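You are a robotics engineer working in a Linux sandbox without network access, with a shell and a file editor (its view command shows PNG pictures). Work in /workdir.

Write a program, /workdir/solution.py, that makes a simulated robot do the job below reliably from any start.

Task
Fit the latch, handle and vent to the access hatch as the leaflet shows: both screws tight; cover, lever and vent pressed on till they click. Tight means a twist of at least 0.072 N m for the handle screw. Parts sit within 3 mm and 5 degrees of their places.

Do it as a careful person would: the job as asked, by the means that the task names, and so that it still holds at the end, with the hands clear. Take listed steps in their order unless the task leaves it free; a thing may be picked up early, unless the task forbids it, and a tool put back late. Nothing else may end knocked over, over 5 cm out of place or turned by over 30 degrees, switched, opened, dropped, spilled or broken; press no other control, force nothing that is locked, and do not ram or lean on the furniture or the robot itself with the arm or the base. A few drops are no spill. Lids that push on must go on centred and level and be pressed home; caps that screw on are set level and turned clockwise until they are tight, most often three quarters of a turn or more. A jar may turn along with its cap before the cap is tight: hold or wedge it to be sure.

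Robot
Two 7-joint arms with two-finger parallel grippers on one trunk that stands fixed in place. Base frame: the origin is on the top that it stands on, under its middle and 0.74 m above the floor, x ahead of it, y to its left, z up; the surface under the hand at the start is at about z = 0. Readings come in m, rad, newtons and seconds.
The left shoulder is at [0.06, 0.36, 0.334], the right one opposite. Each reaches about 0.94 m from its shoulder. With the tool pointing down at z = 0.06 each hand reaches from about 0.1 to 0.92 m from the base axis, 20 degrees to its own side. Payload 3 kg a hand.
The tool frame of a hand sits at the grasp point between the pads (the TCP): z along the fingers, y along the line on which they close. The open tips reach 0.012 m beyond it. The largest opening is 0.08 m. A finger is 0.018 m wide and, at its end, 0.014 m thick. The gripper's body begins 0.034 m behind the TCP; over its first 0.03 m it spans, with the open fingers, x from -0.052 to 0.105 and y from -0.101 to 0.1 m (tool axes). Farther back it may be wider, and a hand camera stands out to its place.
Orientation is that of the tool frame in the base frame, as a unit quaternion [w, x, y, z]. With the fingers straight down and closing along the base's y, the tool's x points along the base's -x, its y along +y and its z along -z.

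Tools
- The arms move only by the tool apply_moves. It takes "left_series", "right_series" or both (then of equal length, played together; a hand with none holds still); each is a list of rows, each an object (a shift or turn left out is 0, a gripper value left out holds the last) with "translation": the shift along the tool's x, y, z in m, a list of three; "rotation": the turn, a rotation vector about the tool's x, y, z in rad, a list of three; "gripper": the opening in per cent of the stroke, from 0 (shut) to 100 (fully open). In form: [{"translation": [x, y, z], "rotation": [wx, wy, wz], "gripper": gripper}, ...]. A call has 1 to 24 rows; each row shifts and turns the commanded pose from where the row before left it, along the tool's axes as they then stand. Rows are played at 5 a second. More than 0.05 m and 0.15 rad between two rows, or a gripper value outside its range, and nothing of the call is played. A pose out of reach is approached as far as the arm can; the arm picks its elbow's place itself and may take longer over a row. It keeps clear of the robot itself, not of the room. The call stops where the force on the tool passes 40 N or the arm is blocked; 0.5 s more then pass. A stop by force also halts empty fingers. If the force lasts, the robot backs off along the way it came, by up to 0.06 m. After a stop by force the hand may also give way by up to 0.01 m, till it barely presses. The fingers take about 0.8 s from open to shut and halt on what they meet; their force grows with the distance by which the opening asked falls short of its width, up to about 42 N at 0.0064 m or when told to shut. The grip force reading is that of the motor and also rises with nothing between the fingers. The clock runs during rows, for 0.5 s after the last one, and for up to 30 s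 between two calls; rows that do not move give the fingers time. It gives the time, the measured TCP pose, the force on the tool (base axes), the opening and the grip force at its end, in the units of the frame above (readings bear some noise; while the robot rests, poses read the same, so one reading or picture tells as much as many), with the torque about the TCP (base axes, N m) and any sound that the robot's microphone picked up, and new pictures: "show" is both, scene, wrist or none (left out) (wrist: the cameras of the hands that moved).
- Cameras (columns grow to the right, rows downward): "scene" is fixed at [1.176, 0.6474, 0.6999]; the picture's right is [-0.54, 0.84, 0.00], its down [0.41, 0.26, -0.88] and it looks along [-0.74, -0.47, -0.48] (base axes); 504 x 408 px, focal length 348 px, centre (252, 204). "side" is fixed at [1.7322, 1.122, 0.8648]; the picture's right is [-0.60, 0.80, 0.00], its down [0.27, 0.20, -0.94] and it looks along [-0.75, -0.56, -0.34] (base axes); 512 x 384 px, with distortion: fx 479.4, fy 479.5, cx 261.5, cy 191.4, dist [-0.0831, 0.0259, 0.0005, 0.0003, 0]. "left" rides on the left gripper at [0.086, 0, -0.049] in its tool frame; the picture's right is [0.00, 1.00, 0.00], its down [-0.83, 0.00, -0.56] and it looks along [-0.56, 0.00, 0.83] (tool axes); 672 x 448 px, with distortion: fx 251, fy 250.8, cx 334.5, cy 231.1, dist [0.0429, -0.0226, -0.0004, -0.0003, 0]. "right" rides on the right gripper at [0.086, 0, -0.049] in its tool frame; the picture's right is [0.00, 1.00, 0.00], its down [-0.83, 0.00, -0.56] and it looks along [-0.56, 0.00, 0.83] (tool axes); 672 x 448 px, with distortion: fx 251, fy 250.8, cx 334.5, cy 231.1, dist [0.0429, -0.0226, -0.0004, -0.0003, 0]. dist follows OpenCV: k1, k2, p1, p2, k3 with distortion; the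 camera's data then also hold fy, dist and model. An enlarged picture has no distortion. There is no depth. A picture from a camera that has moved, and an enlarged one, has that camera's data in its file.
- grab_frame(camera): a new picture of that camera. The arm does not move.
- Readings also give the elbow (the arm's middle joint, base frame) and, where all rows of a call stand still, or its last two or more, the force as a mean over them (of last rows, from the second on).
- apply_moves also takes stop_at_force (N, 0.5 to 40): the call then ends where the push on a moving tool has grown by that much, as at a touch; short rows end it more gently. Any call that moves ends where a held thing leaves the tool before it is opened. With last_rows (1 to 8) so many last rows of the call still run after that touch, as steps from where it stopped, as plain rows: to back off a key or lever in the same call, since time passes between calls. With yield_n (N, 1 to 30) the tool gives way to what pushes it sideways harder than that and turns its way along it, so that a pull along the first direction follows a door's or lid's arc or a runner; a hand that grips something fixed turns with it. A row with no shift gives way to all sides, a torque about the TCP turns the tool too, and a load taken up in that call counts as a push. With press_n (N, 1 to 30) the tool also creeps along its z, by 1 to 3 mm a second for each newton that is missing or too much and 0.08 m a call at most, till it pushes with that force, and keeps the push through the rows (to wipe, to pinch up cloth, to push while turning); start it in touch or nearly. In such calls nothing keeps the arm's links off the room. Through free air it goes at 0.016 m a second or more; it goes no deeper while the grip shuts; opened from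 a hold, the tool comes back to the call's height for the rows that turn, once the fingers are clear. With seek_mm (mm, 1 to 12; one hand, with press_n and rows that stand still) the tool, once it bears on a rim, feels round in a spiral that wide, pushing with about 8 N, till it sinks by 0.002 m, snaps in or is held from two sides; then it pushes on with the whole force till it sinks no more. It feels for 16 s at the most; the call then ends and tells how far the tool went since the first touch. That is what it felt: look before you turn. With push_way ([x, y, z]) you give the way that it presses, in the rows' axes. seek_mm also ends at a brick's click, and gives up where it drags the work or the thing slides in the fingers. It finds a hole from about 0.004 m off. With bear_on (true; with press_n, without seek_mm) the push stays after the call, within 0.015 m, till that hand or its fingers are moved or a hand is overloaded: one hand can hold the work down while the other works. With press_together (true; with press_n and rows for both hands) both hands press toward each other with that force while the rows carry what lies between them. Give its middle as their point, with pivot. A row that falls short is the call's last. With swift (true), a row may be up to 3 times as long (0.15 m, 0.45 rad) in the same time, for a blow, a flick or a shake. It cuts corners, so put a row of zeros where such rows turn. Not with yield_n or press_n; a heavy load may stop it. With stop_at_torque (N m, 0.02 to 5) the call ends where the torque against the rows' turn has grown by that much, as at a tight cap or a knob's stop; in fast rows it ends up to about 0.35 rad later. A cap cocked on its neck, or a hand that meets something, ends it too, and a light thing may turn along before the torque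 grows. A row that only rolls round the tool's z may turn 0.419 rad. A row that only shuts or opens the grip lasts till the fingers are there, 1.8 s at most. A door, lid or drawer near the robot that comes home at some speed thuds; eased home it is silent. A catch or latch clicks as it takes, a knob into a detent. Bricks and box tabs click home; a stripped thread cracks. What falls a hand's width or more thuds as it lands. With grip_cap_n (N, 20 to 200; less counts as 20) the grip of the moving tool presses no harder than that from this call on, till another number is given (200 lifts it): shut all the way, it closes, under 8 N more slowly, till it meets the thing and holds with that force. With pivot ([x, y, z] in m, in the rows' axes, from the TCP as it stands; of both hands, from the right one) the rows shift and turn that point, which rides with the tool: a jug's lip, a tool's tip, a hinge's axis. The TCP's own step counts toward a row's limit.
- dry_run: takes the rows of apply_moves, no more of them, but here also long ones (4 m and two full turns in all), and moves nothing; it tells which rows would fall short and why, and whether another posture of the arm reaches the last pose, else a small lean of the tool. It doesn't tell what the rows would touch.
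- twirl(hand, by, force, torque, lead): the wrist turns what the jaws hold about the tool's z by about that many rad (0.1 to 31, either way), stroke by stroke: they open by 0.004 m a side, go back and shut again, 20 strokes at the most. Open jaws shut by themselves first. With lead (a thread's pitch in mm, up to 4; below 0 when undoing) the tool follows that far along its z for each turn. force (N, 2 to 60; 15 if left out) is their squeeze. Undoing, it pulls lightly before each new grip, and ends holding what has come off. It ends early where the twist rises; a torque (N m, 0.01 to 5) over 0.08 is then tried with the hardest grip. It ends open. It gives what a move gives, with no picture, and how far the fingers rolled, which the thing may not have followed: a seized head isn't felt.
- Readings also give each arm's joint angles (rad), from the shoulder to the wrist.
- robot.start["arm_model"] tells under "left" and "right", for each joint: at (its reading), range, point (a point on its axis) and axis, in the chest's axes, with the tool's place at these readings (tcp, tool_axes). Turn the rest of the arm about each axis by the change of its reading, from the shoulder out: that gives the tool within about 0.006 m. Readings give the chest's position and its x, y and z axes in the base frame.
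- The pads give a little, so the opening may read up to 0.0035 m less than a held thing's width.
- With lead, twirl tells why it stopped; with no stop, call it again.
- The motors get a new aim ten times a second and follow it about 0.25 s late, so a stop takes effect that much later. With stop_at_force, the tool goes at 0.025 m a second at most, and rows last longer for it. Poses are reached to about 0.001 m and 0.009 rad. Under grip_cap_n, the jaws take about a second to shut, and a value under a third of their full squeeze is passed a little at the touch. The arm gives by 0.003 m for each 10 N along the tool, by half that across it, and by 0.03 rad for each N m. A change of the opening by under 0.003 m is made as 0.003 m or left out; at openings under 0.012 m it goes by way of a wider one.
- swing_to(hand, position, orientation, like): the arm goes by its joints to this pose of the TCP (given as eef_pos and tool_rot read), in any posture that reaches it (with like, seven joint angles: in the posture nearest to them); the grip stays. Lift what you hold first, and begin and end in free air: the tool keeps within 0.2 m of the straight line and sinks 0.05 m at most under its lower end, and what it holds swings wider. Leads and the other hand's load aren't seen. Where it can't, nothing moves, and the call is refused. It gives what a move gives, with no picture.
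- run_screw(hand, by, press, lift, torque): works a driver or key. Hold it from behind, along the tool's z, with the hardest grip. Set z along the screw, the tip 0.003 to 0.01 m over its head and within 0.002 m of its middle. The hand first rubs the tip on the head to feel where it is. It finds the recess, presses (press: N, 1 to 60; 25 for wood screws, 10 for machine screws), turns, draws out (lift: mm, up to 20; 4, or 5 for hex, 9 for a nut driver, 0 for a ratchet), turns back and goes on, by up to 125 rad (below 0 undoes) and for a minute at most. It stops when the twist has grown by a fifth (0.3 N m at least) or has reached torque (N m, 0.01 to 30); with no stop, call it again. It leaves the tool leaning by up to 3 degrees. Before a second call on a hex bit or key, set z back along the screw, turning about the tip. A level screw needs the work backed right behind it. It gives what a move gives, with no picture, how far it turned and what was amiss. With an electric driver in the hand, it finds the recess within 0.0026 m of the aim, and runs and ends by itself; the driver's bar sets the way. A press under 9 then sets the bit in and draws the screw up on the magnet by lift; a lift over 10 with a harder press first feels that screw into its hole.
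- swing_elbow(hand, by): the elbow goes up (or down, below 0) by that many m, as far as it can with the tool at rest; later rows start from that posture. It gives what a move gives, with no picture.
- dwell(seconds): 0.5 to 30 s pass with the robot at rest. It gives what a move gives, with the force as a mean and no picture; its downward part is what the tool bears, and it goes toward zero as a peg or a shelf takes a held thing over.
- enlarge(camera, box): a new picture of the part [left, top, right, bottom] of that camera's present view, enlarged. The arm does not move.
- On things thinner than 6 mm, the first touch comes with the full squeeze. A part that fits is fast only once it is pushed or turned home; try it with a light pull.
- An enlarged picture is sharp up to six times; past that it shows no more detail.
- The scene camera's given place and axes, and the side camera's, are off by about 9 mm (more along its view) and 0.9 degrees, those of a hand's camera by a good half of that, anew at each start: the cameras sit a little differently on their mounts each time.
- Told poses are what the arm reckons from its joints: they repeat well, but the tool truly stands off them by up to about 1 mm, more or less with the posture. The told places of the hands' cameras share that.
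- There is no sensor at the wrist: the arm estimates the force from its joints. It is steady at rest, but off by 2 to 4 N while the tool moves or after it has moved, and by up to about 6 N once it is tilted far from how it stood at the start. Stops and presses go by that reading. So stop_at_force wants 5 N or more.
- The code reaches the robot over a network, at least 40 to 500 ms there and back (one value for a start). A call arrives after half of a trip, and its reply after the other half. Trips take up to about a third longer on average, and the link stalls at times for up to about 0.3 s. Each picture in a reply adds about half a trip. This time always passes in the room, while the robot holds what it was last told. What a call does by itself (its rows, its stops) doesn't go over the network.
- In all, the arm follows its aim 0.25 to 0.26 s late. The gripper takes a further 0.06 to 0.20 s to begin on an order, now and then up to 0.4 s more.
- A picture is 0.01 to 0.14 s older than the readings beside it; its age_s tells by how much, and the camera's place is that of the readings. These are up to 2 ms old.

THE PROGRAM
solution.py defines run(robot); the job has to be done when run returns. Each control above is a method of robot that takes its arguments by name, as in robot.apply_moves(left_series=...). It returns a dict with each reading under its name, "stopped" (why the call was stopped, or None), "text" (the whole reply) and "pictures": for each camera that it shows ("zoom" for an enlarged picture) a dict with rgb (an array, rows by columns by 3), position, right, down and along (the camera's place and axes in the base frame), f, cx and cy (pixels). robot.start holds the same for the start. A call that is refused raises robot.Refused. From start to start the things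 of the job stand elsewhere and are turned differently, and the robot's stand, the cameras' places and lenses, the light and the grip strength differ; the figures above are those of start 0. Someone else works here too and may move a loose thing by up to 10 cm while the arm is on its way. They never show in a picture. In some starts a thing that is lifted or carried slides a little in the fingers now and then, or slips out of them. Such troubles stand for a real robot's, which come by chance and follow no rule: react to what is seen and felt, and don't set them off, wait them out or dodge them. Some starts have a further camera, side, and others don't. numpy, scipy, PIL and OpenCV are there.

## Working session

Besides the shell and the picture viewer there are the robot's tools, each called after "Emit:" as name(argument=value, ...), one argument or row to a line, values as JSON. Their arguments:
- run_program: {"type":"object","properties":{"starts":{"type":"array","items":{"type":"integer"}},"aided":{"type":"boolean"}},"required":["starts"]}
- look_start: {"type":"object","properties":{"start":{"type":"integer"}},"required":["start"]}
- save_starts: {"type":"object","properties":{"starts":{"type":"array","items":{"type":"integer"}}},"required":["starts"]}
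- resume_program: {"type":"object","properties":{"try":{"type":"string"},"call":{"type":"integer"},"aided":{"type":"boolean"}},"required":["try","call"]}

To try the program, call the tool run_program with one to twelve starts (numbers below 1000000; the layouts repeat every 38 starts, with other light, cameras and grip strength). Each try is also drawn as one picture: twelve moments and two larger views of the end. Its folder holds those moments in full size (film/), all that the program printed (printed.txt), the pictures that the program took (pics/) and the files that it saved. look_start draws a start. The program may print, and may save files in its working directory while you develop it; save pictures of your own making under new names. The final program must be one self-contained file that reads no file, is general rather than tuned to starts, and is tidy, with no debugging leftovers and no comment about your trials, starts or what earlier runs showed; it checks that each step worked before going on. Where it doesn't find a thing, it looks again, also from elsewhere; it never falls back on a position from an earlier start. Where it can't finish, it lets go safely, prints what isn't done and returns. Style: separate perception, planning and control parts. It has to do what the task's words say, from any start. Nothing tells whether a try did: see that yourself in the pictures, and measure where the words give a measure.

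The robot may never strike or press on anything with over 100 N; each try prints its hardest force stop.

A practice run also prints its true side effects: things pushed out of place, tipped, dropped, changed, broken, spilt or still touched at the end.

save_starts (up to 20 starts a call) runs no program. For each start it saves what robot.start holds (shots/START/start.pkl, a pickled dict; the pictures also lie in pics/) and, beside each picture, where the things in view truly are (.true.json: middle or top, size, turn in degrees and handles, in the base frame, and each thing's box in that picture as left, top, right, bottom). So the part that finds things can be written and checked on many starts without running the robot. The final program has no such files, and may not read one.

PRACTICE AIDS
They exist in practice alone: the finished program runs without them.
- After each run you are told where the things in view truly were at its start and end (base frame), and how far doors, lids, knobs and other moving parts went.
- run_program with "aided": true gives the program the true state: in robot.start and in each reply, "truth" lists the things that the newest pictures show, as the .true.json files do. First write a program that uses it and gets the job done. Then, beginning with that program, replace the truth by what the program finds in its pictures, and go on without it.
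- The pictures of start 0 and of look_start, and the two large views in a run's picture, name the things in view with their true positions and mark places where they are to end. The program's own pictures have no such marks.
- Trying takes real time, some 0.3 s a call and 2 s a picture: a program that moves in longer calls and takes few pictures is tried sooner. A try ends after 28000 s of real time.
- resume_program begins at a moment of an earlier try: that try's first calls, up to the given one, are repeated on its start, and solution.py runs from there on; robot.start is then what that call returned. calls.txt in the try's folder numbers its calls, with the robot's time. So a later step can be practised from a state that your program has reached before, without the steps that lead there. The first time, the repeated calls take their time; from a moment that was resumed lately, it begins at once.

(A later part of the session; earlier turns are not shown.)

View /workdir/pics/m.png

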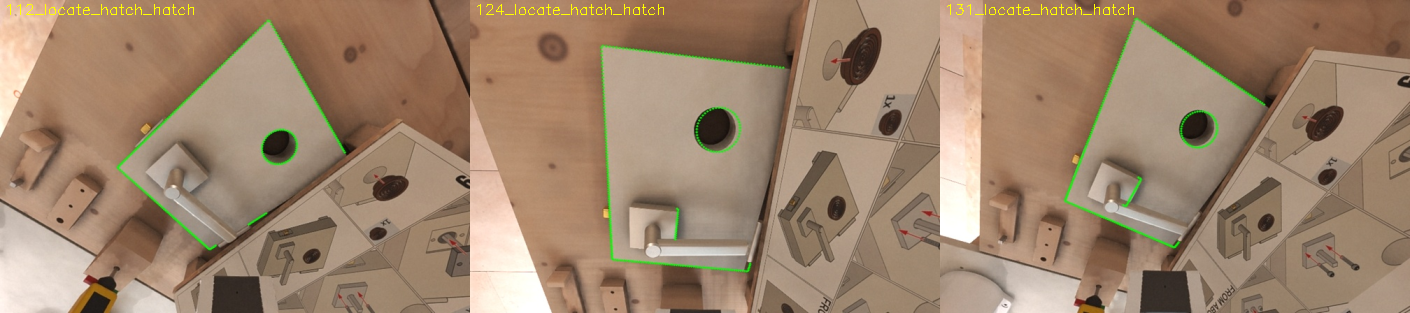

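```bash
cd /workdir; wc -c src/*; cat src/a_geometry.py src/b_models.py src/b_parts.py
```

```text
  3244 src/a_geometry.py
  5240 src/b_models.py
  9669 src/b_parts.py
 12581 src/c_perception.py
 19047 src/c_search.py
  6305 src/d_kinematics.py
 13228 src/e_planning.py
 11904 src/f_choices.py
 14184 src/f_moves.py
  7541 src/g_control.py
 13207 src/h_sight.py
  8884 src/i_handling.py
 12643 src/j_job.py
137677 total
"""Fits the latch, handle and vent to the access hatch, in the order of the leaflet.

The file has five parts: geometry, models, perception, planning and control, followed by the job.
Lengths are in metres, angles in radians, and poses are 4 x 4 matrices.
"""
import collections
import contextlib
import functools
import itertools
import math
import operator

import cv2
import numpy as np
from scipy import ndimage
from scipy.sparse import csgraph
from scipy.spatial.transform import Rotation

MM = 0.001
DEG = math.pi / 180
EX, EY, EZ = np.eye(3)


# ======================================================================================
# Geometry
# ======================================================================================

def unit(v):
    v = np.asarray(v, float)
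    return v / np.maximum(np.linalg.norm(v, axis=-1, keepdims=True), 1e-12)


def skew(v):
    return np.array([[0, -v[2], v[1]], [v[2], 0, -v[0]], [-v[1], v[0], 0]])


def rotations(axis, angles):
    """Rotation matrices about one axis, for an array of angles."""
    k = skew(axis)
    angles = np.asarray(angles, float)[..., None, None]
    return np.eye(3) + np.sin(angles) * k + (1 - np.cos(angles)) * (k @ k)


def rotation_of(vector):
    angle = float(np.linalg.norm(vector))
    return rotations(np.asarray(vector) / angle, angle) if angle > 1e-12 else np.eye(3)


def vector_of(rotation):
    return Rotation.from_matrix(rotation).as_rotvec()


def frame(position=(0, 0, 0), rotation=None):
    pose = np.eye(4)
    pose[:3, 3] = position
    if rotation is not None:
        pose[:3, :3] = rotation
    return pose


def shift(x=0.0, y=0.0, z=0.0):
    return frame((x, y, z))


def turn(axis, angle):
    return frame(rotation=rotations(axis, angle))


def flat(x, y, z, yaw):
    return frame((x, y, z), rotations(EZ, yaw))


def inverse(pose):
    return frame(-pose[:3, :3].T @ pose[:3, 3], pose[:3, :3].T)


def moved(pose, offset):
    """The pose shifted along the axes that it is given in."""
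    return frame(pose[:3, 3] + offset, pose[:3, :3])


def apply(pose, points):
    return np.asarray(points, float) @ pose[:3, :3].T + pose[:3, 3]


def place_of(pose):
    return pose[:3, 3].copy()


def yaw_of(pose):
    return math.atan2(pose[1, 0], pose[0, 0])


def wrap(angle):
    return (angle + math.pi) % (2 * math.pi) - math.pi


def bearing(azimuth, slant):
    """The direction that leans from straight up toward the azimuth."""
    return np.array([math.sin(slant) * math.cos(azimuth), math.sin(slant) * math.sin(azimuth), math.cos(slant)])


def angle_between(a, b):
    return math.acos(float(np.clip(unit(a) @ unit(b), -1, 1)))


def difference(a, b):
    """Distance and angle between two poses."""
    cosine = (np.trace(a[:3, :3].T @ b[:3, :3]) - 1) / 2
    return float(np.linalg.norm(a[:3, 3] - b[:3, 3])), math.acos(float(np.clip(cosine, -1, 1)))


def blend(a, b, share):
    step = vector_of(a[:3, :3].T @ b[:3, :3]) * share
    return frame(a[:3, 3] + (b[:3, 3] - a[:3, 3]) * share, a[:3, :3] @ rotation_of(step))


def axes_from(z, y):
    """The rotation whose z axis is z and whose y axis is as near to y as it can be."""
    z = unit(z)
    x = unit(np.cross(y, z))
    return np.column_stack([x, np.cross(z, x), z])


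# ======================================================================================
# Models of the things (all sizes in this part are given in millimetres)
# ======================================================================================

class Shape:
    """A thing's solids, for clearance and hiding, and points along its edges, for matching pictures.

    An edge point has a tangent, the normals of the two faces that meet there, the radius to which
    the edge is rounded, and the direction in which the picture is known to be darker (or zeros).
    """

    def __init__(self, spacing=2.0):
        self.spacing = spacing * MM
        self.solids = []
        self.edges = np.zeros((0, 16))
        self.owners = []

    def add_edges(self, points, tangents, first, second, radius=0.0, darker=(0, 0, 0)):
        columns = [np.broadcast_to(c, points.shape) for c in (points, tangents, first, second, darker)]
        self.edges = np.vstack([self.edges, np.column_stack(columns + [np.full(len(points), radius)])])
        self.owners += [len(self.solids) - 1] * len(points)

    def add_line(self, a, b, first, second, radius=0.0, darker=(0, 0, 0)):
        count = max(2, round(np.linalg.norm(b - a) / self.spacing))
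        points = a + np.outer((np.arange(count) + 0.5) / count, b - a)
        self.add_edges(points, unit(b - a), first, second, radius, darker)

    def circle(self, pose, radius):
        count = max(12, round(2 * math.pi * radius / self.spacing))
        outward = rotations(EZ, np.arange(count) * 2 * math.pi / count)[:, :, 0] @ pose[:3, :3].T
        return pose[:3, 3] + radius * outward, np.cross(pose[:3, 2], outward), outward

    def box(self, xs, ys, zs, radius=0.0, drawn=True, rotation=None):
        low, high = np.array([xs, ys, zs]).T * MM
        pose, half = frame((low + high) / 2, rotation), (high - low) / 2
        self.solids.append((False, pose, half))
        core = half - radius * MM
        for i, j, k in ((0, 1, 2), (1, 2, 0), (2, 0, 1)) if drawn else ():
            for first, second in itertools.product((pose[:3, j], -pose[:3, j]), (pose[:3, k], -pose[:3, k])):
                middle, along = pose[:3, 3] + first * core[j] + second * core[k], pose[:3, i] * core[i]
                self.add_line(middle - along, middle + along, first, second, radius * MM)
        return self

    def cylinder(self, diameter, zs, centre=(0, 0), radius=0.0, rims=(-1, 1), drawn=True):
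        size, half = diameter * MM / 2, (zs[1] - zs[0]) * MM / 2
        pose = shift(centre[0] * MM, centre[1] * MM, (zs[0] + zs[1]) * MM / 2)
        self.solids.append((True, pose, np.array([size, size, half])))
        if drawn:
            along = EZ * (half - radius * MM)
            for end in rims:
                points, tangents, outward = self.circle(moved(pose, end * along), size - radius * MM)
                self.add_edges(points, tangents, outward, end * EZ, radius * MM)
            for first, second in itertools.product((EX, -EX), (EY, -EY)):
                self.add_line(pose[:3, 3] - along, pose[:3, 3] + along, first, second, size)
        return self

    def ring(self, centre, diameter, up=1, dark=1):
        """A circle on a level face; dark is 1 where it is darker inside, -1 where outside."""
        points, tangents, outward = self.circle(frame(np.array(centre) * MM), diameter * MM / 2)
        self.add_edges(points, tangents, up * EZ, up * EZ, darker=-dark * outward)
        return self

    def square(self, centre, size, normal=EZ, dark=1):
        axes = axes_from(normal, EY if abs(normal[2]) else EZ)
        centre, (u, v) = np.array(centre) * MM, (axes[:, :2] * np.array(size) * MM / 2).T
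        for out, along in ((u, v), (-u, v), (v, u), (-v, u)):
            self.add_line(centre + out - along, centre + out + along, normal, normal, darker=-dark * unit(out))
        return self

    def finish(self):
        """Drops the edges that lie inside or against another solid."""
        points, _, first, second, _, radius = self.columns()
        surface = points + unit(first + second) * (radius[:, None] + 0.2 * MM)
        buried = np.zeros(len(points), bool)
        for index, (is_round, pose, half) in enumerate(self.solids):
            buried |= is_inside(is_round, half, apply(inverse(pose), surface)) & (np.array(self.owners) != index)
        self.edges = self.edges[~buried | np.all(first == second, 1)]
        return self

    def columns(self):
        e = self.edges
        return e[:, 0:3], e[:, 3:6], e[:, 6:9], e[:, 9:12], e[:, 12:15], e[:, 15]

    def placed(self, pose):
        return [(is_round, pose @ own, half) for is_round, own, half in self.solids]

    def corners(self):
        """Points that span the thing's convex hull."""
        signs = np.array(list(itertools.product((-1, 1), repeat=3)))
        rim = rotations(EZ, np.arange(16) * math.pi / 8)[:, :, 0]
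        return np.vstack([apply(pose, (np.vstack([rim + EZ, rim - EZ]) if is_round else signs) * half)
                          for is_round, pose, half in self.solids])


def is_inside(is_round, half, points):
    inside = np.all(np.abs(points) <= half, -1)
    return inside & (np.hypot(points[..., 0], points[..., 1]) <= half[0]) if is_round else inside


class Kind:
    """A sort of part: its shape, its symmetries, where it can be pinched and how it can lie.

    A pinch is a point, the line along which the fingers close, the width there, and how far
    the tips have to reach past the point for a safe hold (below zero they may stay short of it).
    A round part is the same after any turn about its z axis.
    """

    def __init__(self, name, shape, pinches=(), turns=1, is_round=False, ups=(EZ,), others=()):
        self.name, self.shape, self.is_round = name, shape.finish(), is_round
        self.pinches = [(np.array(point) * MM, unit(axis), width * MM, past * MM) for point, axis, width, past in pinches]
        self.turns, turns = turns, 24 if is_round else turns
        self.symmetries = [other @ turn(EZ, 2 * math.pi * i / turns) for other in (np.eye(4), *others)
                           for i in range(turns)]
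        self.corners = shape.corners()
        self.middle = (self.corners.min(0) + self.corners.max(0)) / 2
        self.radius = np.linalg.norm(self.corners - self.middle, axis=1).max()
        self.ups = [unit(up) for up in ups]

    def lying(self, up, x, y, yaw, level=0.0):
        """The pose in which the part rests on a level top with that side up and its middle over x, y."""
        rotation = rotations(EZ, yaw) @ axes_from(up, EY if abs(up[1]) < 0.9 else EZ).T
        middle = rotation @ self.middle
        return frame((x - middle[0], y - middle[1], level - (self.corners @ up).min()), rotation)


HATCH_TOP = 55 * MM
SPINDLE_AXIS = shift(-62 * MM, 38 * MM)
VENT_AXIS = shift(62 * MM, -22 * MM)
SCREW_PITCH = 19.5 * MM
SCREW_TOP = 4 * MM * EZ
# The walls around the vent's hole by which the hatch can be dragged: where, along which yaw, how thick.
HATCH_WALLS = (((0.1037, -0.022, 0.05), 90 * DEG, 42.5 * MM), ((0.062, -0.0733, 0.05), 0.0, 61.5 * MM))


def hatch_shape():
    shape = Shape(3).box((-125, 125), (-95, 95), (15, 55))
    shape.square((-62, 38, 55), (53.4, 53.4)).ring((-62, 38, 52.5), 25.2).ring((62, -22, 55), 45)
    shape.ring((-81.5, 38, 52.5), 5.6).ring((-42.5, 38, 52.5), 5.6).square((-62, 95, 33), (21.6, 20), EY)
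    for xs in ((-109, -43), (43, 109)):
        shape.box(xs, (-104, -95), (15, 57), drawn=False)
    return shape.box((-123, 123), (-93, 93), (0, 15), drawn=False)


def latch_shape():
    shape = Shape(1.5).box((-10, 10), (-19, 57.3), (0, 18.4)).box((-28, 28), (57.3, 60.3), (0, 18.4), 0.3)
    shape.box((-7, 7), (58.3, 71), (2.7, 15.7), 2.3)
    return shape.square((0, 0, 18.4), (9.6, 9.6)).square((0, 0, 0), (9.6, 9.6), -EZ)


def plate_shape():
    shape = Shape(1.5).box((-26, 26), (-26, 26), (0, 9.8))
    for z, up in ((9.8, 1), (0, -1)):
        shape.ring((0, 0, z), 13.2, up).ring((-19.5, 0, z), 6, up).ring((19.5, 0, z), 6, up)
    return shape


def vent_shape():
    shape = Shape(2).cylinder(58, (12, 20.7)).cylinder(43, (0, 12))
    for index, diameter in enumerate((46, 40, 34, 28, 22, 16, 10, 5)):
        shape.ring((0, 0, 20.7), diameter, dark=(-1) ** index)
    return shape


def cover_shape():
    return Shape(1.5).box((-29.5, 29.5), (-29.5, 29.5), (0, 14.8), 0.4).ring((0, 0, 14.8), 15)


def cassette_shape():
    return Shape(1.2).cylinder(24, (0, 9.5)).ring((0, 0, 9.5), 15).ring((0, 0, 0), 15, -1)


def screw_shape():
    shape = Shape(0.8).cylinder(9, (0, 1.5), rims=(-1,)).cylinder(9, (0.5, 3.9), radius=1.3, rims=(1,))
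    shape.ring((0, 0, 4), 7.1, dark=0).ring((0, 0, 4), 5.8, dark=0)
    return shape.cylinder(4.8, (-22.1, 0), radius=0.9, rims=(-1,))


def lever_shape():
    shape = Shape(2).cylinder(20, (1.2, 42.8)).cylinder(16, (0, 44.8), drawn=False)
    shape.ring((0, 0, 44.8), 16, dark=0).ring((0, 0, 0), 18, -1, 0).square((0, 0, 0), (8.8, 8.8), -EZ)
    shape.box((0, 111.6), (-9, 9), (30.2, 43.3), 3.2)
    for side in (1, -1):
        shape.square((59.6, 0, 36.75 + 6.55 * side), (99.2, 13.2), side * EZ, 0)
        shape.square((59.6, 9 * side, 36.75), (99.2, 8.3), side * EY, 0)
    return shape


def driver_shape():
    """Its origin is the tip of the bit."""
    shape = Shape(3).box((-20.7, 20.7), (-20.7, 20.7), (109, 220), 5).cylinder(27, (86, 110), rims=())
    return shape.cylinder(6.9, (0, 87), rims=()).box((-5, 5), (-20, 26), (97, 107), drawn=False)


HATCH = Kind("hatch", hatch_shape())
LATCH = Kind("latch", latch_shape(), [((0, 43, 9.2), EX, 20, -4.5), ((0, 25, 9.2), EZ, 18.4, -4.5),
                                      ((0, 26, 9.2), EX, 20, -4.5)],
             ups=(EZ, -EZ, (0.972, -0.236, 0), (-0.972, -0.236, 0)))
SPINDLE = Kind("spindle", Shape(1.5).box((-3.9, 3.9), (-3.9, 3.9), (-36, 36), 0.8),
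               [((0, 0, 27), EY, 8, 2), ((0, 0, 0), EY, 8, 1)], turns=4, ups=(EX,), others=[turn(EX, math.pi)])
CASSETTE = Kind("cassette", cassette_shape(), [((0, 0, 4.75), EY, 24, -0.5), ((0, 0, 4.75), EZ, 9.5, 0)],
                is_round=True, ups=(EZ, EX), others=[shift(z=9.5 * MM) @ turn(EX, math.pi)])
PLATE = Kind("plate", plate_shape(), [((0, 0, 4.9), EY, 52, -1.5), ((0, 0, 4.9), EX, 52, -1.5)], turns=2,
             ups=(EZ, -EZ, EX, EY))
SCREW = Kind("screw", screw_shape(), [((0, 0, 1.7), EY, 9, 2.5), ((0, 0, -9.1), (-0.116, 0, 0.993), 26.6, 2)],
             is_round=True, ups=((0.993, 0, 0.116), EX))
COVER = Kind("cover", cover_shape(), [((0, 0, 7.4), EY, 59, -3.5)], turns=4, ups=(EZ, -EZ, EX))
LEVER = Kind("lever", lever_shape(), [((0, 0, 10), EX, 20, 2), ((0, 0, 18), EY, 20, 2)]
             + [((x, 0, 36.75), *across) for x in (38, 23, 56, 76) for across in ((EY, 18, -1.5), (EZ, 13.1, -3))],
             ups=(EY, -EY, -EZ))
VENT = Kind("vent", vent_shape(), [((0, 0, 16.3), EY, 58, -0.5)], is_round=True, ups=(EZ, -EZ))
DRIVER = Kind("driver", driver_shape(), [((0, 0, 192), EY, 41.4, 9), ((0, 0, 192), EX, 41.4, 9)])

# Where each part goes, in the leaflet's order: its place in the hatch's frame, how far short of
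# that place the fingers let go of it, and the straight way by which it gets that far.
Seat = collections.namedtuple("Seat", "name kind home short way")
SEATS = [Seat(name, kind, home, np.array(short) * MM, np.array(way) * MM) for name, kind, home, short, way in (
    ("latch", LATCH, shift(-62 * MM, 37.7 * MM, 23.5 * MM), (0, 27, 0), (0, -58, 0)),
    ("spindle", SPINDLE, SPINDLE_AXIS @ shift(z=54 * MM), (0, 0, 0), (0, 0, -42)),
    ("cassette", CASSETTE, SPINDLE_AXIS @ shift(z=42 * MM), (0, 0, 9.3), (0, 0, -43)),
    ("rose plate", PLATE, SPINDLE_AXIS @ shift(z=52.5 * MM), (0, 0, 0), (0, 0, -42)),
    ("first screw", SCREW, SPINDLE_AXIS @ shift(-SCREW_PITCH, 0, 62.3 * MM), (0, 0, 14), (0, 0, -12)),
    ("second screw", SCREW, SPINDLE_AXIS @ shift(SCREW_PITCH, 0, 62.3 * MM), (0, 0, 14), (0, 0, -12)),
    ("rose cover", COVER, SPINDLE_AXIS @ shift(z=55 * MM), (0, 0, 1), (0, 0, -39)),
    ("lever", LEVER, SPINDLE_AXIS @ flat(0, 0, 70 * MM, -90 * DEG), (0, 0, 5), (0, 0, -20)),
    ("vent", VENT, VENT_AXIS @ shift(z=43 * MM), (0, 0, 2), (0, 0, -15)))]


def holders_shape():
    """The blocks that hold driver, spindle and lever. The origin is on the bench under the driver."""
    shape = Shape(2.5).box((-52.7, 52.7), (-35, 35), (0, 70)).ring((0, 0, 70), 11)
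    shape.box((-45, 71), (101.3, 141.3), (0, 20)).ring((-32, 121.3, 20), 12.5)
    shape.ring((10, 121.3, 20), 6.5).ring((52, 121.3, 20), 6.5)
    shape.box((-25, 94), (188.2, 217.8), (0, 12), 2.5).box((82.3, 94), (188.2, 217.8), (9, 42), 2.5)
    return shape.box((-14.4, -6.6), (199, 206.8), (12, 28), 0.5).finish()


def leaflet_shape():
    """The leaflet on its stand, seen from the same origin as the holders."""
    shape = Shape().box((18, 452), (-330, -100), (58, 74), drawn=False)
    for xs in ((24, 62), (406, 444)):
        shape.box(xs, (-330, -115), (0, 60), drawn=False)
    return shape.box((21, 449), (-373, -43), (195, 211), drawn=False, rotation=rotations(EX, -54 * DEG))


def surroundings_shape():
    """The bench, and with room to spare what stands beside the work."""
    shape = Shape().box((-900, 1500), (-900, 900), (-100, 0), drawn=False)
    shape.box((10, 462), (-560, -285), (0, 350), drawn=False)
    return shape.box((575, 1100), (-900, -80), (0, 900), drawn=False).box((600, 1100), (-80, 270), (0, 60), drawn=False)


def landmarks_shape():
    """What shows the bench from afar: the holders, the driver in its holder and the leaflet."""
    shape, page = holders_shape(), Shape(12).box((26, 446), (-353, -47), (196, 200), rotation=rotations(EX, -54 * DEG))
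    shape.edges = np.vstack([shape.edges, DRIVER.shape.edges, page.edges])
    shape.solids += DRIVER.shape.solids + page.solids
    return shape


PLATE_IN_RECESS = plate_shape().square((0, 0, 2.5), (53.2, 53.2), dark=0).finish()
HOLDERS = holders_shape()
LANDMARKS = landmarks_shape()
LEAFLET = leaflet_shape()
SURROUNDINGS = surroundings_shape()
DRIVER_IN_HOLDER = shift(z=6 * MM)
SPINDLE_IN_HOLDER = shift(-32 * MM, 121.3 * MM, 40 * MM)


def hand_shape(opening):
    """The gripper in the tool frame. The first four solids are the pads."""
    shape, half = Shape(), opening / MM / 2
    for x, zs, ys in ((6, (-6, 12), (0, 14)), (9, (-6, 9), (0, 14)),
                      (10, (-14, -6), (3, 20)), (10.5, (-34, -14), (8, 26))):
        for side in (-1, 1):
            shape.box((-x, x), sorted(side * (half + y) for y in ys), zs, drawn=False)
    for xs, y, zs in (((-22, 22), 103, (-64, -34)), ((-32, 32), 104, (-104, -56)), ((-53, -28), 18, (-84, -43)),
                      ((28, 72), 8, (-104, -68)), ((-46, 46), 100, (-152, -104))):
        shape.box(xs, (-y, y), zs, drawn=False)
    shape.box((73, 98), (-18, 18), (-80, -52), drawn=False, rotation=rotations(EY, -34 * DEG))
    return shape.cylinder(96, (-200, -152), drawn=False)
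```

```bash
cd /workdir; cat src/j_job.py
```

```text
# ======================================================================================
# The job
# ======================================================================================

class Job:
    ATTEMPTS = 6
    PRESS_FORCE = 30
    SCREW_TORQUE = 0.12
    AIMS = np.array([(0, 0), (0, 0), (0.9, 0), (-0.9, 0), (0, 0.9), (0, -0.9), (1.3, 1.3), (-1.3, -1.3), (1.3, -1.3), (-1.3, 1.3)])
    # For the parts that click on: the height of the face to press, and the opening to press it with.
    PRESSED = {COVER: (14.8 * MM, 30 * MM), LEVER: (44.8 * MM, 0.0), VENT: (20.7 * MM, 20 * MM)}

    # How many millimetres a part that has entered its seat can be short of home.
    ENTERED = {LATCH: 35, SPINDLE: 3, CASSETTE: 2.5, PLATE: 1.5, SCREW: 9, COVER: 5, LEVER: 12, VENT: 8}

    def __init__(self, robot):
        self.robot, self.world = robot, World()
        self.hands = [Hand(robot, side, self.world) for side in ("left", "right")]
        self.hand = self.sight = self.handling = None

    def steps(self):
        parts = self.world.parts
        screws = [part for part in parts if part.kind is SCREW]
        first, last = parts.index(screws[0]) + len(screws), functools.partial
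        return ([("find the hatch and the parts", self.get_ready)]
                + [(f"fit the {part.name}", last(self.fit, part)) for part in parts[:first]]
                + [(f"tighten the {screw.name}", last(self.tighten, screw)) for screw in screws]
                + [("put the driver back", self.return_driver)]
                + [(f"fit the {part.name}", last(self.fit, part)) for part in parts[first:]])

    def get_ready(self):
        world = self.world
        world.bench = look_for_bench(self.hands)
        world.driver.pose = world.bench @ DRIVER_IN_HOLDER
        poses = [world.bench @ frame((x, y, 0.25), downward(0)) for x in (0, 0.25, 0.5) for y in (0, 0.1, 0.2)]
        idle, self.hand = sorted(self.hands[::-1], key=lambda hand: sum(len(hand.arm.postures(pose)) > 0 for pose in poses))
        idle.go(plan_rest(idle))
        self.sight = Sight(self.hand)
        self.handling = Handling(self.hand, self.sight)
        self.sight.survey()

    # Fitting a part

    def fit(self, part):
        if not self.is_entered(part, self.look_at_seat(part)):
            for _ in range(2):
                self.insert(part, self.handling.fetch(part))
                if difference(part.pose, seated_like(self.world, part, part.pose))[1] < 45 * DEG:
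                    break
            else:
                raise Trouble(f"the {part.name} can't be turned the right way")
        if part.kind is LATCH:
            self.push_latch(part)
        elif part.kind in self.PRESSED:
            self.press(part)
        self.check(part)

    def look_at_seat(self, part):
        """The pose of a part that is thought to be at its seat, if it is seen there."""
        if part.pose is None or not is_near_seat(self.world, part):
            return None
        pose = self.sight.inspect(part)
        part.pose = part.pose if pose is None else pose
        return pose

    def align(self, part):
        """Measures the part in the fingers, and the seat from the same place."""
        world = self.world
        seat = apply(release_pose(world, part), part.kind.corners).mean(0)
        size = (-0.035, 0.035) if part.kind is SCREW else (-0.055, 0.055)
        self.sight.measure_load(part)
        picture = self.hand.zoom(level_points(frame(seat * (1, 1, 0)), size, size, HATCH_TOP))
        self.sight.refit_hatch([picture], seat, anchor_of(world, part))

    def insert(self, part, reach):
        """Brings the held part into its seat and lets go. After a miss it looks again and aims a little aside."""
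        hand, world, planned = self.hand, self.world, self.hand.load[1]
        goal = inverse(world.hatch.pose) @ reach.tool @ planned
        way = world.hatch.pose[:3, :3] @ part.seat.way
        across = axes_from(way, EY if abs(way[2]) else EZ)[:, :2] * MM

        def tool_at(offset):
            if has_shifted(part.kind, planned, hand.load[1], 4 * MM):
                raise Trouble(f"the {part.name} has slid in the fingers")
            return moved(world.hatch.pose @ goal @ inverse(hand.load[1]), offset)

        hand.go(*reach.over[::-1], reach.tool, *reach.out, without=[part])
        self.align(part)
        hand.glide(tool_at(-way))
        for aside in self.AIMS @ across.T:
            self.align(part)
            start, end, held = tool_at(aside - way), tool_at(aside), hand.load[1]
            hand.glide(start)
            is_in = hand.feel_along(end, step=3 * MM) < 1.5 * MM or self.is_entered(part, hand.pose @ held)
            if is_in and part.kind is SCREW:
                # A screw that misses its hole swings in the fingers without any force to speak of.
                hand.glide(start, step=4 * MM)
                self.sight.measure_load(part)
                is_in = not has_shifted(SCREW, held, hand.load[1], 3 * MM) and hand.feel_along(end, step=3 * MM) < 1.5 * MM
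            if is_in:
                return self.handling.let_go(reach.opening, [inverse(reach.tool) @ pose for pose in reach.out])
            hand.glide(start, step=8 * MM)
        raise Trouble(f"the {part.name} does not go into its seat")

    def is_entered(self, part, pose):
        """Whether a part at that pose is in its seat, or so far in that it only has to be pushed home."""
        if pose is None:
            return False
        aside, out, angle = misfit(self.world, part, pose)
        return aside < 2 * MM and angle < (12 if part.kind is SCREW else 7) * DEG and out < self.ENTERED[part.kind] * MM

    def push_latch(self, latch):
        """Pushes the latch home by its faceplate, with a finger on either side of the bolt."""
        hand, world = self.hand, self.world
        home = world.hatch.pose @ latch.seat.home
        out = max((inverse(home) @ latch.pose)[1, 3], 0) + 8 * MM
        hand.set_opening(24 * MM)
        ends = [home @ frame((0, 69 * MM, 13.5 * MM), downward(yaw)) for yaw in (90 * DEG, -90 * DEG)]
        paths = [[moved(end, home[:3, 1] * out + EZ * 0.05), moved(end, home[:3, 1] * out), end] for end in ends]
        above, before, end = hand.go_to_any(cheapest(hand.space(without=[latch]), hand.joints, [(0, p) for p in paths], 2))
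        if hand.feel_along(before) < 2 * MM:
            hand.feel_along(end, step=3 * MM)
            latch.pose = home
        hand.glide(before, above)

    def press(self, part):
        """Presses a part on from above, with the fingertips."""
        hand, world = self.hand, self.world
        height, opening = self.PRESSED[part.kind]
        top = world.hatch.pose @ part.seat.home @ shift(z=height + Grasps.TIP)
        hand.set_opening(opening)
        tools = [frame(place_of(top), downward(yaw_of(top) + yaw)) for yaw in np.arange(8) * 45 * DEG]
        room = hand.space(without=[part]).hand_gaps(tools)
        options = [(0.0, [moved(tool, EZ * 0.04), tool]) for tool, gap in zip(tools, room) if gap > 2 * MM]
        above, tool = hand.go_to_any(cheapest(hand.space(without=[part]), hand.joints, options, 3))
        hand.glide(moved(tool, EZ * 15 * MM))
        hand.glide(moved(tool, -EZ * 12 * MM), step=1.5 * MM, stop_at_force=self.PRESS_FORCE)
        hand.glide(above)
        part.pose = seated_like(world, part, part.pose)

    def check(self, part):
        """Looks whether the part is at home in its seat. A screw only has to stand in its hole."""
        pose = self.sight.inspect(part)
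        if pose is None:
            raise Trouble(f"the {part.name} is not at its seat")
        part.pose = pose
        aside, out, _ = misfit(self.world, part, pose)
        if not self.is_entered(part, pose) or out > 1.5 * MM and (part.kind is LATCH or part.kind in self.PRESSED):
            raise Trouble(f"the {part.name} is {aside / MM:.1f} mm beside its seat and {out / MM:.1f} mm out of it")
        part.pose, part.fitted = pose if part.kind is SCREW else seated_like(self.world, part, pose), True

    # The screws

    def take_driver(self):
        hand, driver = self.hand, self.world.driver
        points = apply(driver.pose, DRIVER.corners)
        pictures = self.sight.views(points[points[:, 2] > 0.08], 0.22, 45 * DEG, 2, without=[driver])
        fit = self.sight.match(driver, pictures, [driver.pose], spread(2, 2, 0.5, 2, 2, 8), 5 * MM, 2)
        if fit.score < 0.4:
            raise Trouble("the driver is not in its holder")
        driver.pose = fit.pose
        from_behind = grasps_of(DRIVER).poses[:, 2, 2] < -0.999
        transfer = best_transfer(Access(hand, DRIVER, driver.pose, 20 * MM, [driver], -0.08 * EZ, wanted=from_behind))
        if not transfer:
            raise Trouble("the hand can't get at the driver")
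        self.handling.take(driver, transfer[1])

    def tighten(self, screw):
        hand, world, driver = self.hand, self.world, self.world.driver
        if self.handling.held is not driver:
            self.take_driver()

        def tool_at(yaw, height):
            rotation = downward(yaw)
            return frame(apply(screw.pose, SCREW_TOP) + EZ * height - rotation @ place_of(hand.load[1]), rotation)

        head, solids = apply(screw.pose, SCREW.corners), world.solids([screw])
        options = []
        for yaw in np.arange(12) * 30 * DEG:
            poses = [tool_at(yaw, 0.04), tool_at(yaw, -0.015)]
            if hand.space().hand_gaps(poses).min() > 15 * MM:
                options.append((3 * hidden(head, place_of(poses[1] @ hand.told_mount), solids).mean(), poses))
        above = hand.go_to_any(cheapest(hand.space(), hand.joints, options, 3))[0]
        yaw = yaw_of(above) + math.pi
        for height in (12 * MM, 6 * MM):
            hand.glide(tool_at(yaw, height))
            self.sight.measure_load(driver)
            self.sight.glance(screw, spread(1.5, 1.5, 0.3, 1, 1, 0))
        hand.glide(tool_at(yaw, 5 * MM))
        reply = hand.read(self.robot.run_screw(hand=hand.side, by=120, press=10, lift=4, torque=self.SCREW_TORQUE))
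        hand.aim = hand.pose
        hand.glide(moved(hand.pose, EZ * 0.045))

    def return_driver(self):
        hand, world, driver = self.hand, self.world, self.world.driver
        transfer = plan_leaving(hand, driver, world.bench @ DRIVER_IN_HOLDER, -0.072 * EZ)
        if not transfer:
            raise Trouble("the driver can't be got to its holder")
        reach = transfer[1]
        hand.go(*reach.over[::-1], reach.tool, *reach.out, without=[driver])
        self.sight.measure_load(driver)
        tool = world.bench @ DRIVER_IN_HOLDER @ inverse(hand.load[1])
        hand.glide(moved(tool, EZ * 0.072))
        if hand.feel_along(tool) > 4 * MM:
            hand.glide(moved(tool, EZ * 0.085))
            raise Trouble("the driver does not go into its holder")
        self.handling.let_go(reach.opening, [inverse(reach.tool) @ pose for pose in reach.out])

    # Going on after trouble

    def recover(self, attempt):
        """Gets the hand clear and brings what is known up to date, more thoroughly every other time."""
        hand, handling = self.hand, self.handling
        if handling is None:
            return
        handling.note_drop()
        hand.get_clear()
        if self.world.is_surveyed:
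            self.sight.locate_hatch()
            if attempt % 2 and handling.held is None:
                self.sight.review()
            elif attempt % 2 and handling.held is not self.world.driver:
                handling.empty_hand()

    def insist(self, name, step):
        for attempt in range(self.ATTEMPTS):
            try:
                if attempt:
                    self.recover(attempt - 1)
                step()
                return True
            except (Trouble, self.robot.Refused) as trouble:
                print(f"Trouble while trying to {name}: {trouble}.")
        return False

    def withdraw(self):
        """Leaves the hand empty and clear of everything."""
        hand, handling = self.hand, self.handling
        if handling is not None:
            handling.note_drop()
            hand.get_clear()
            if handling.held is self.world.driver:
                self.return_driver()
            elif handling.held is not None:
                handling.empty_hand()
            hand.get_clear()

    def run(self):
        steps = self.steps()
        while steps and self.insist(*steps[0]):
            steps.pop(0)
        self.insist("get the hand clear", self.withdraw)
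        print("Not done: " + ", ".join(name for name, _ in steps) + "." if steps else "Done.")


def run(robot):
    Job(robot).run()
```

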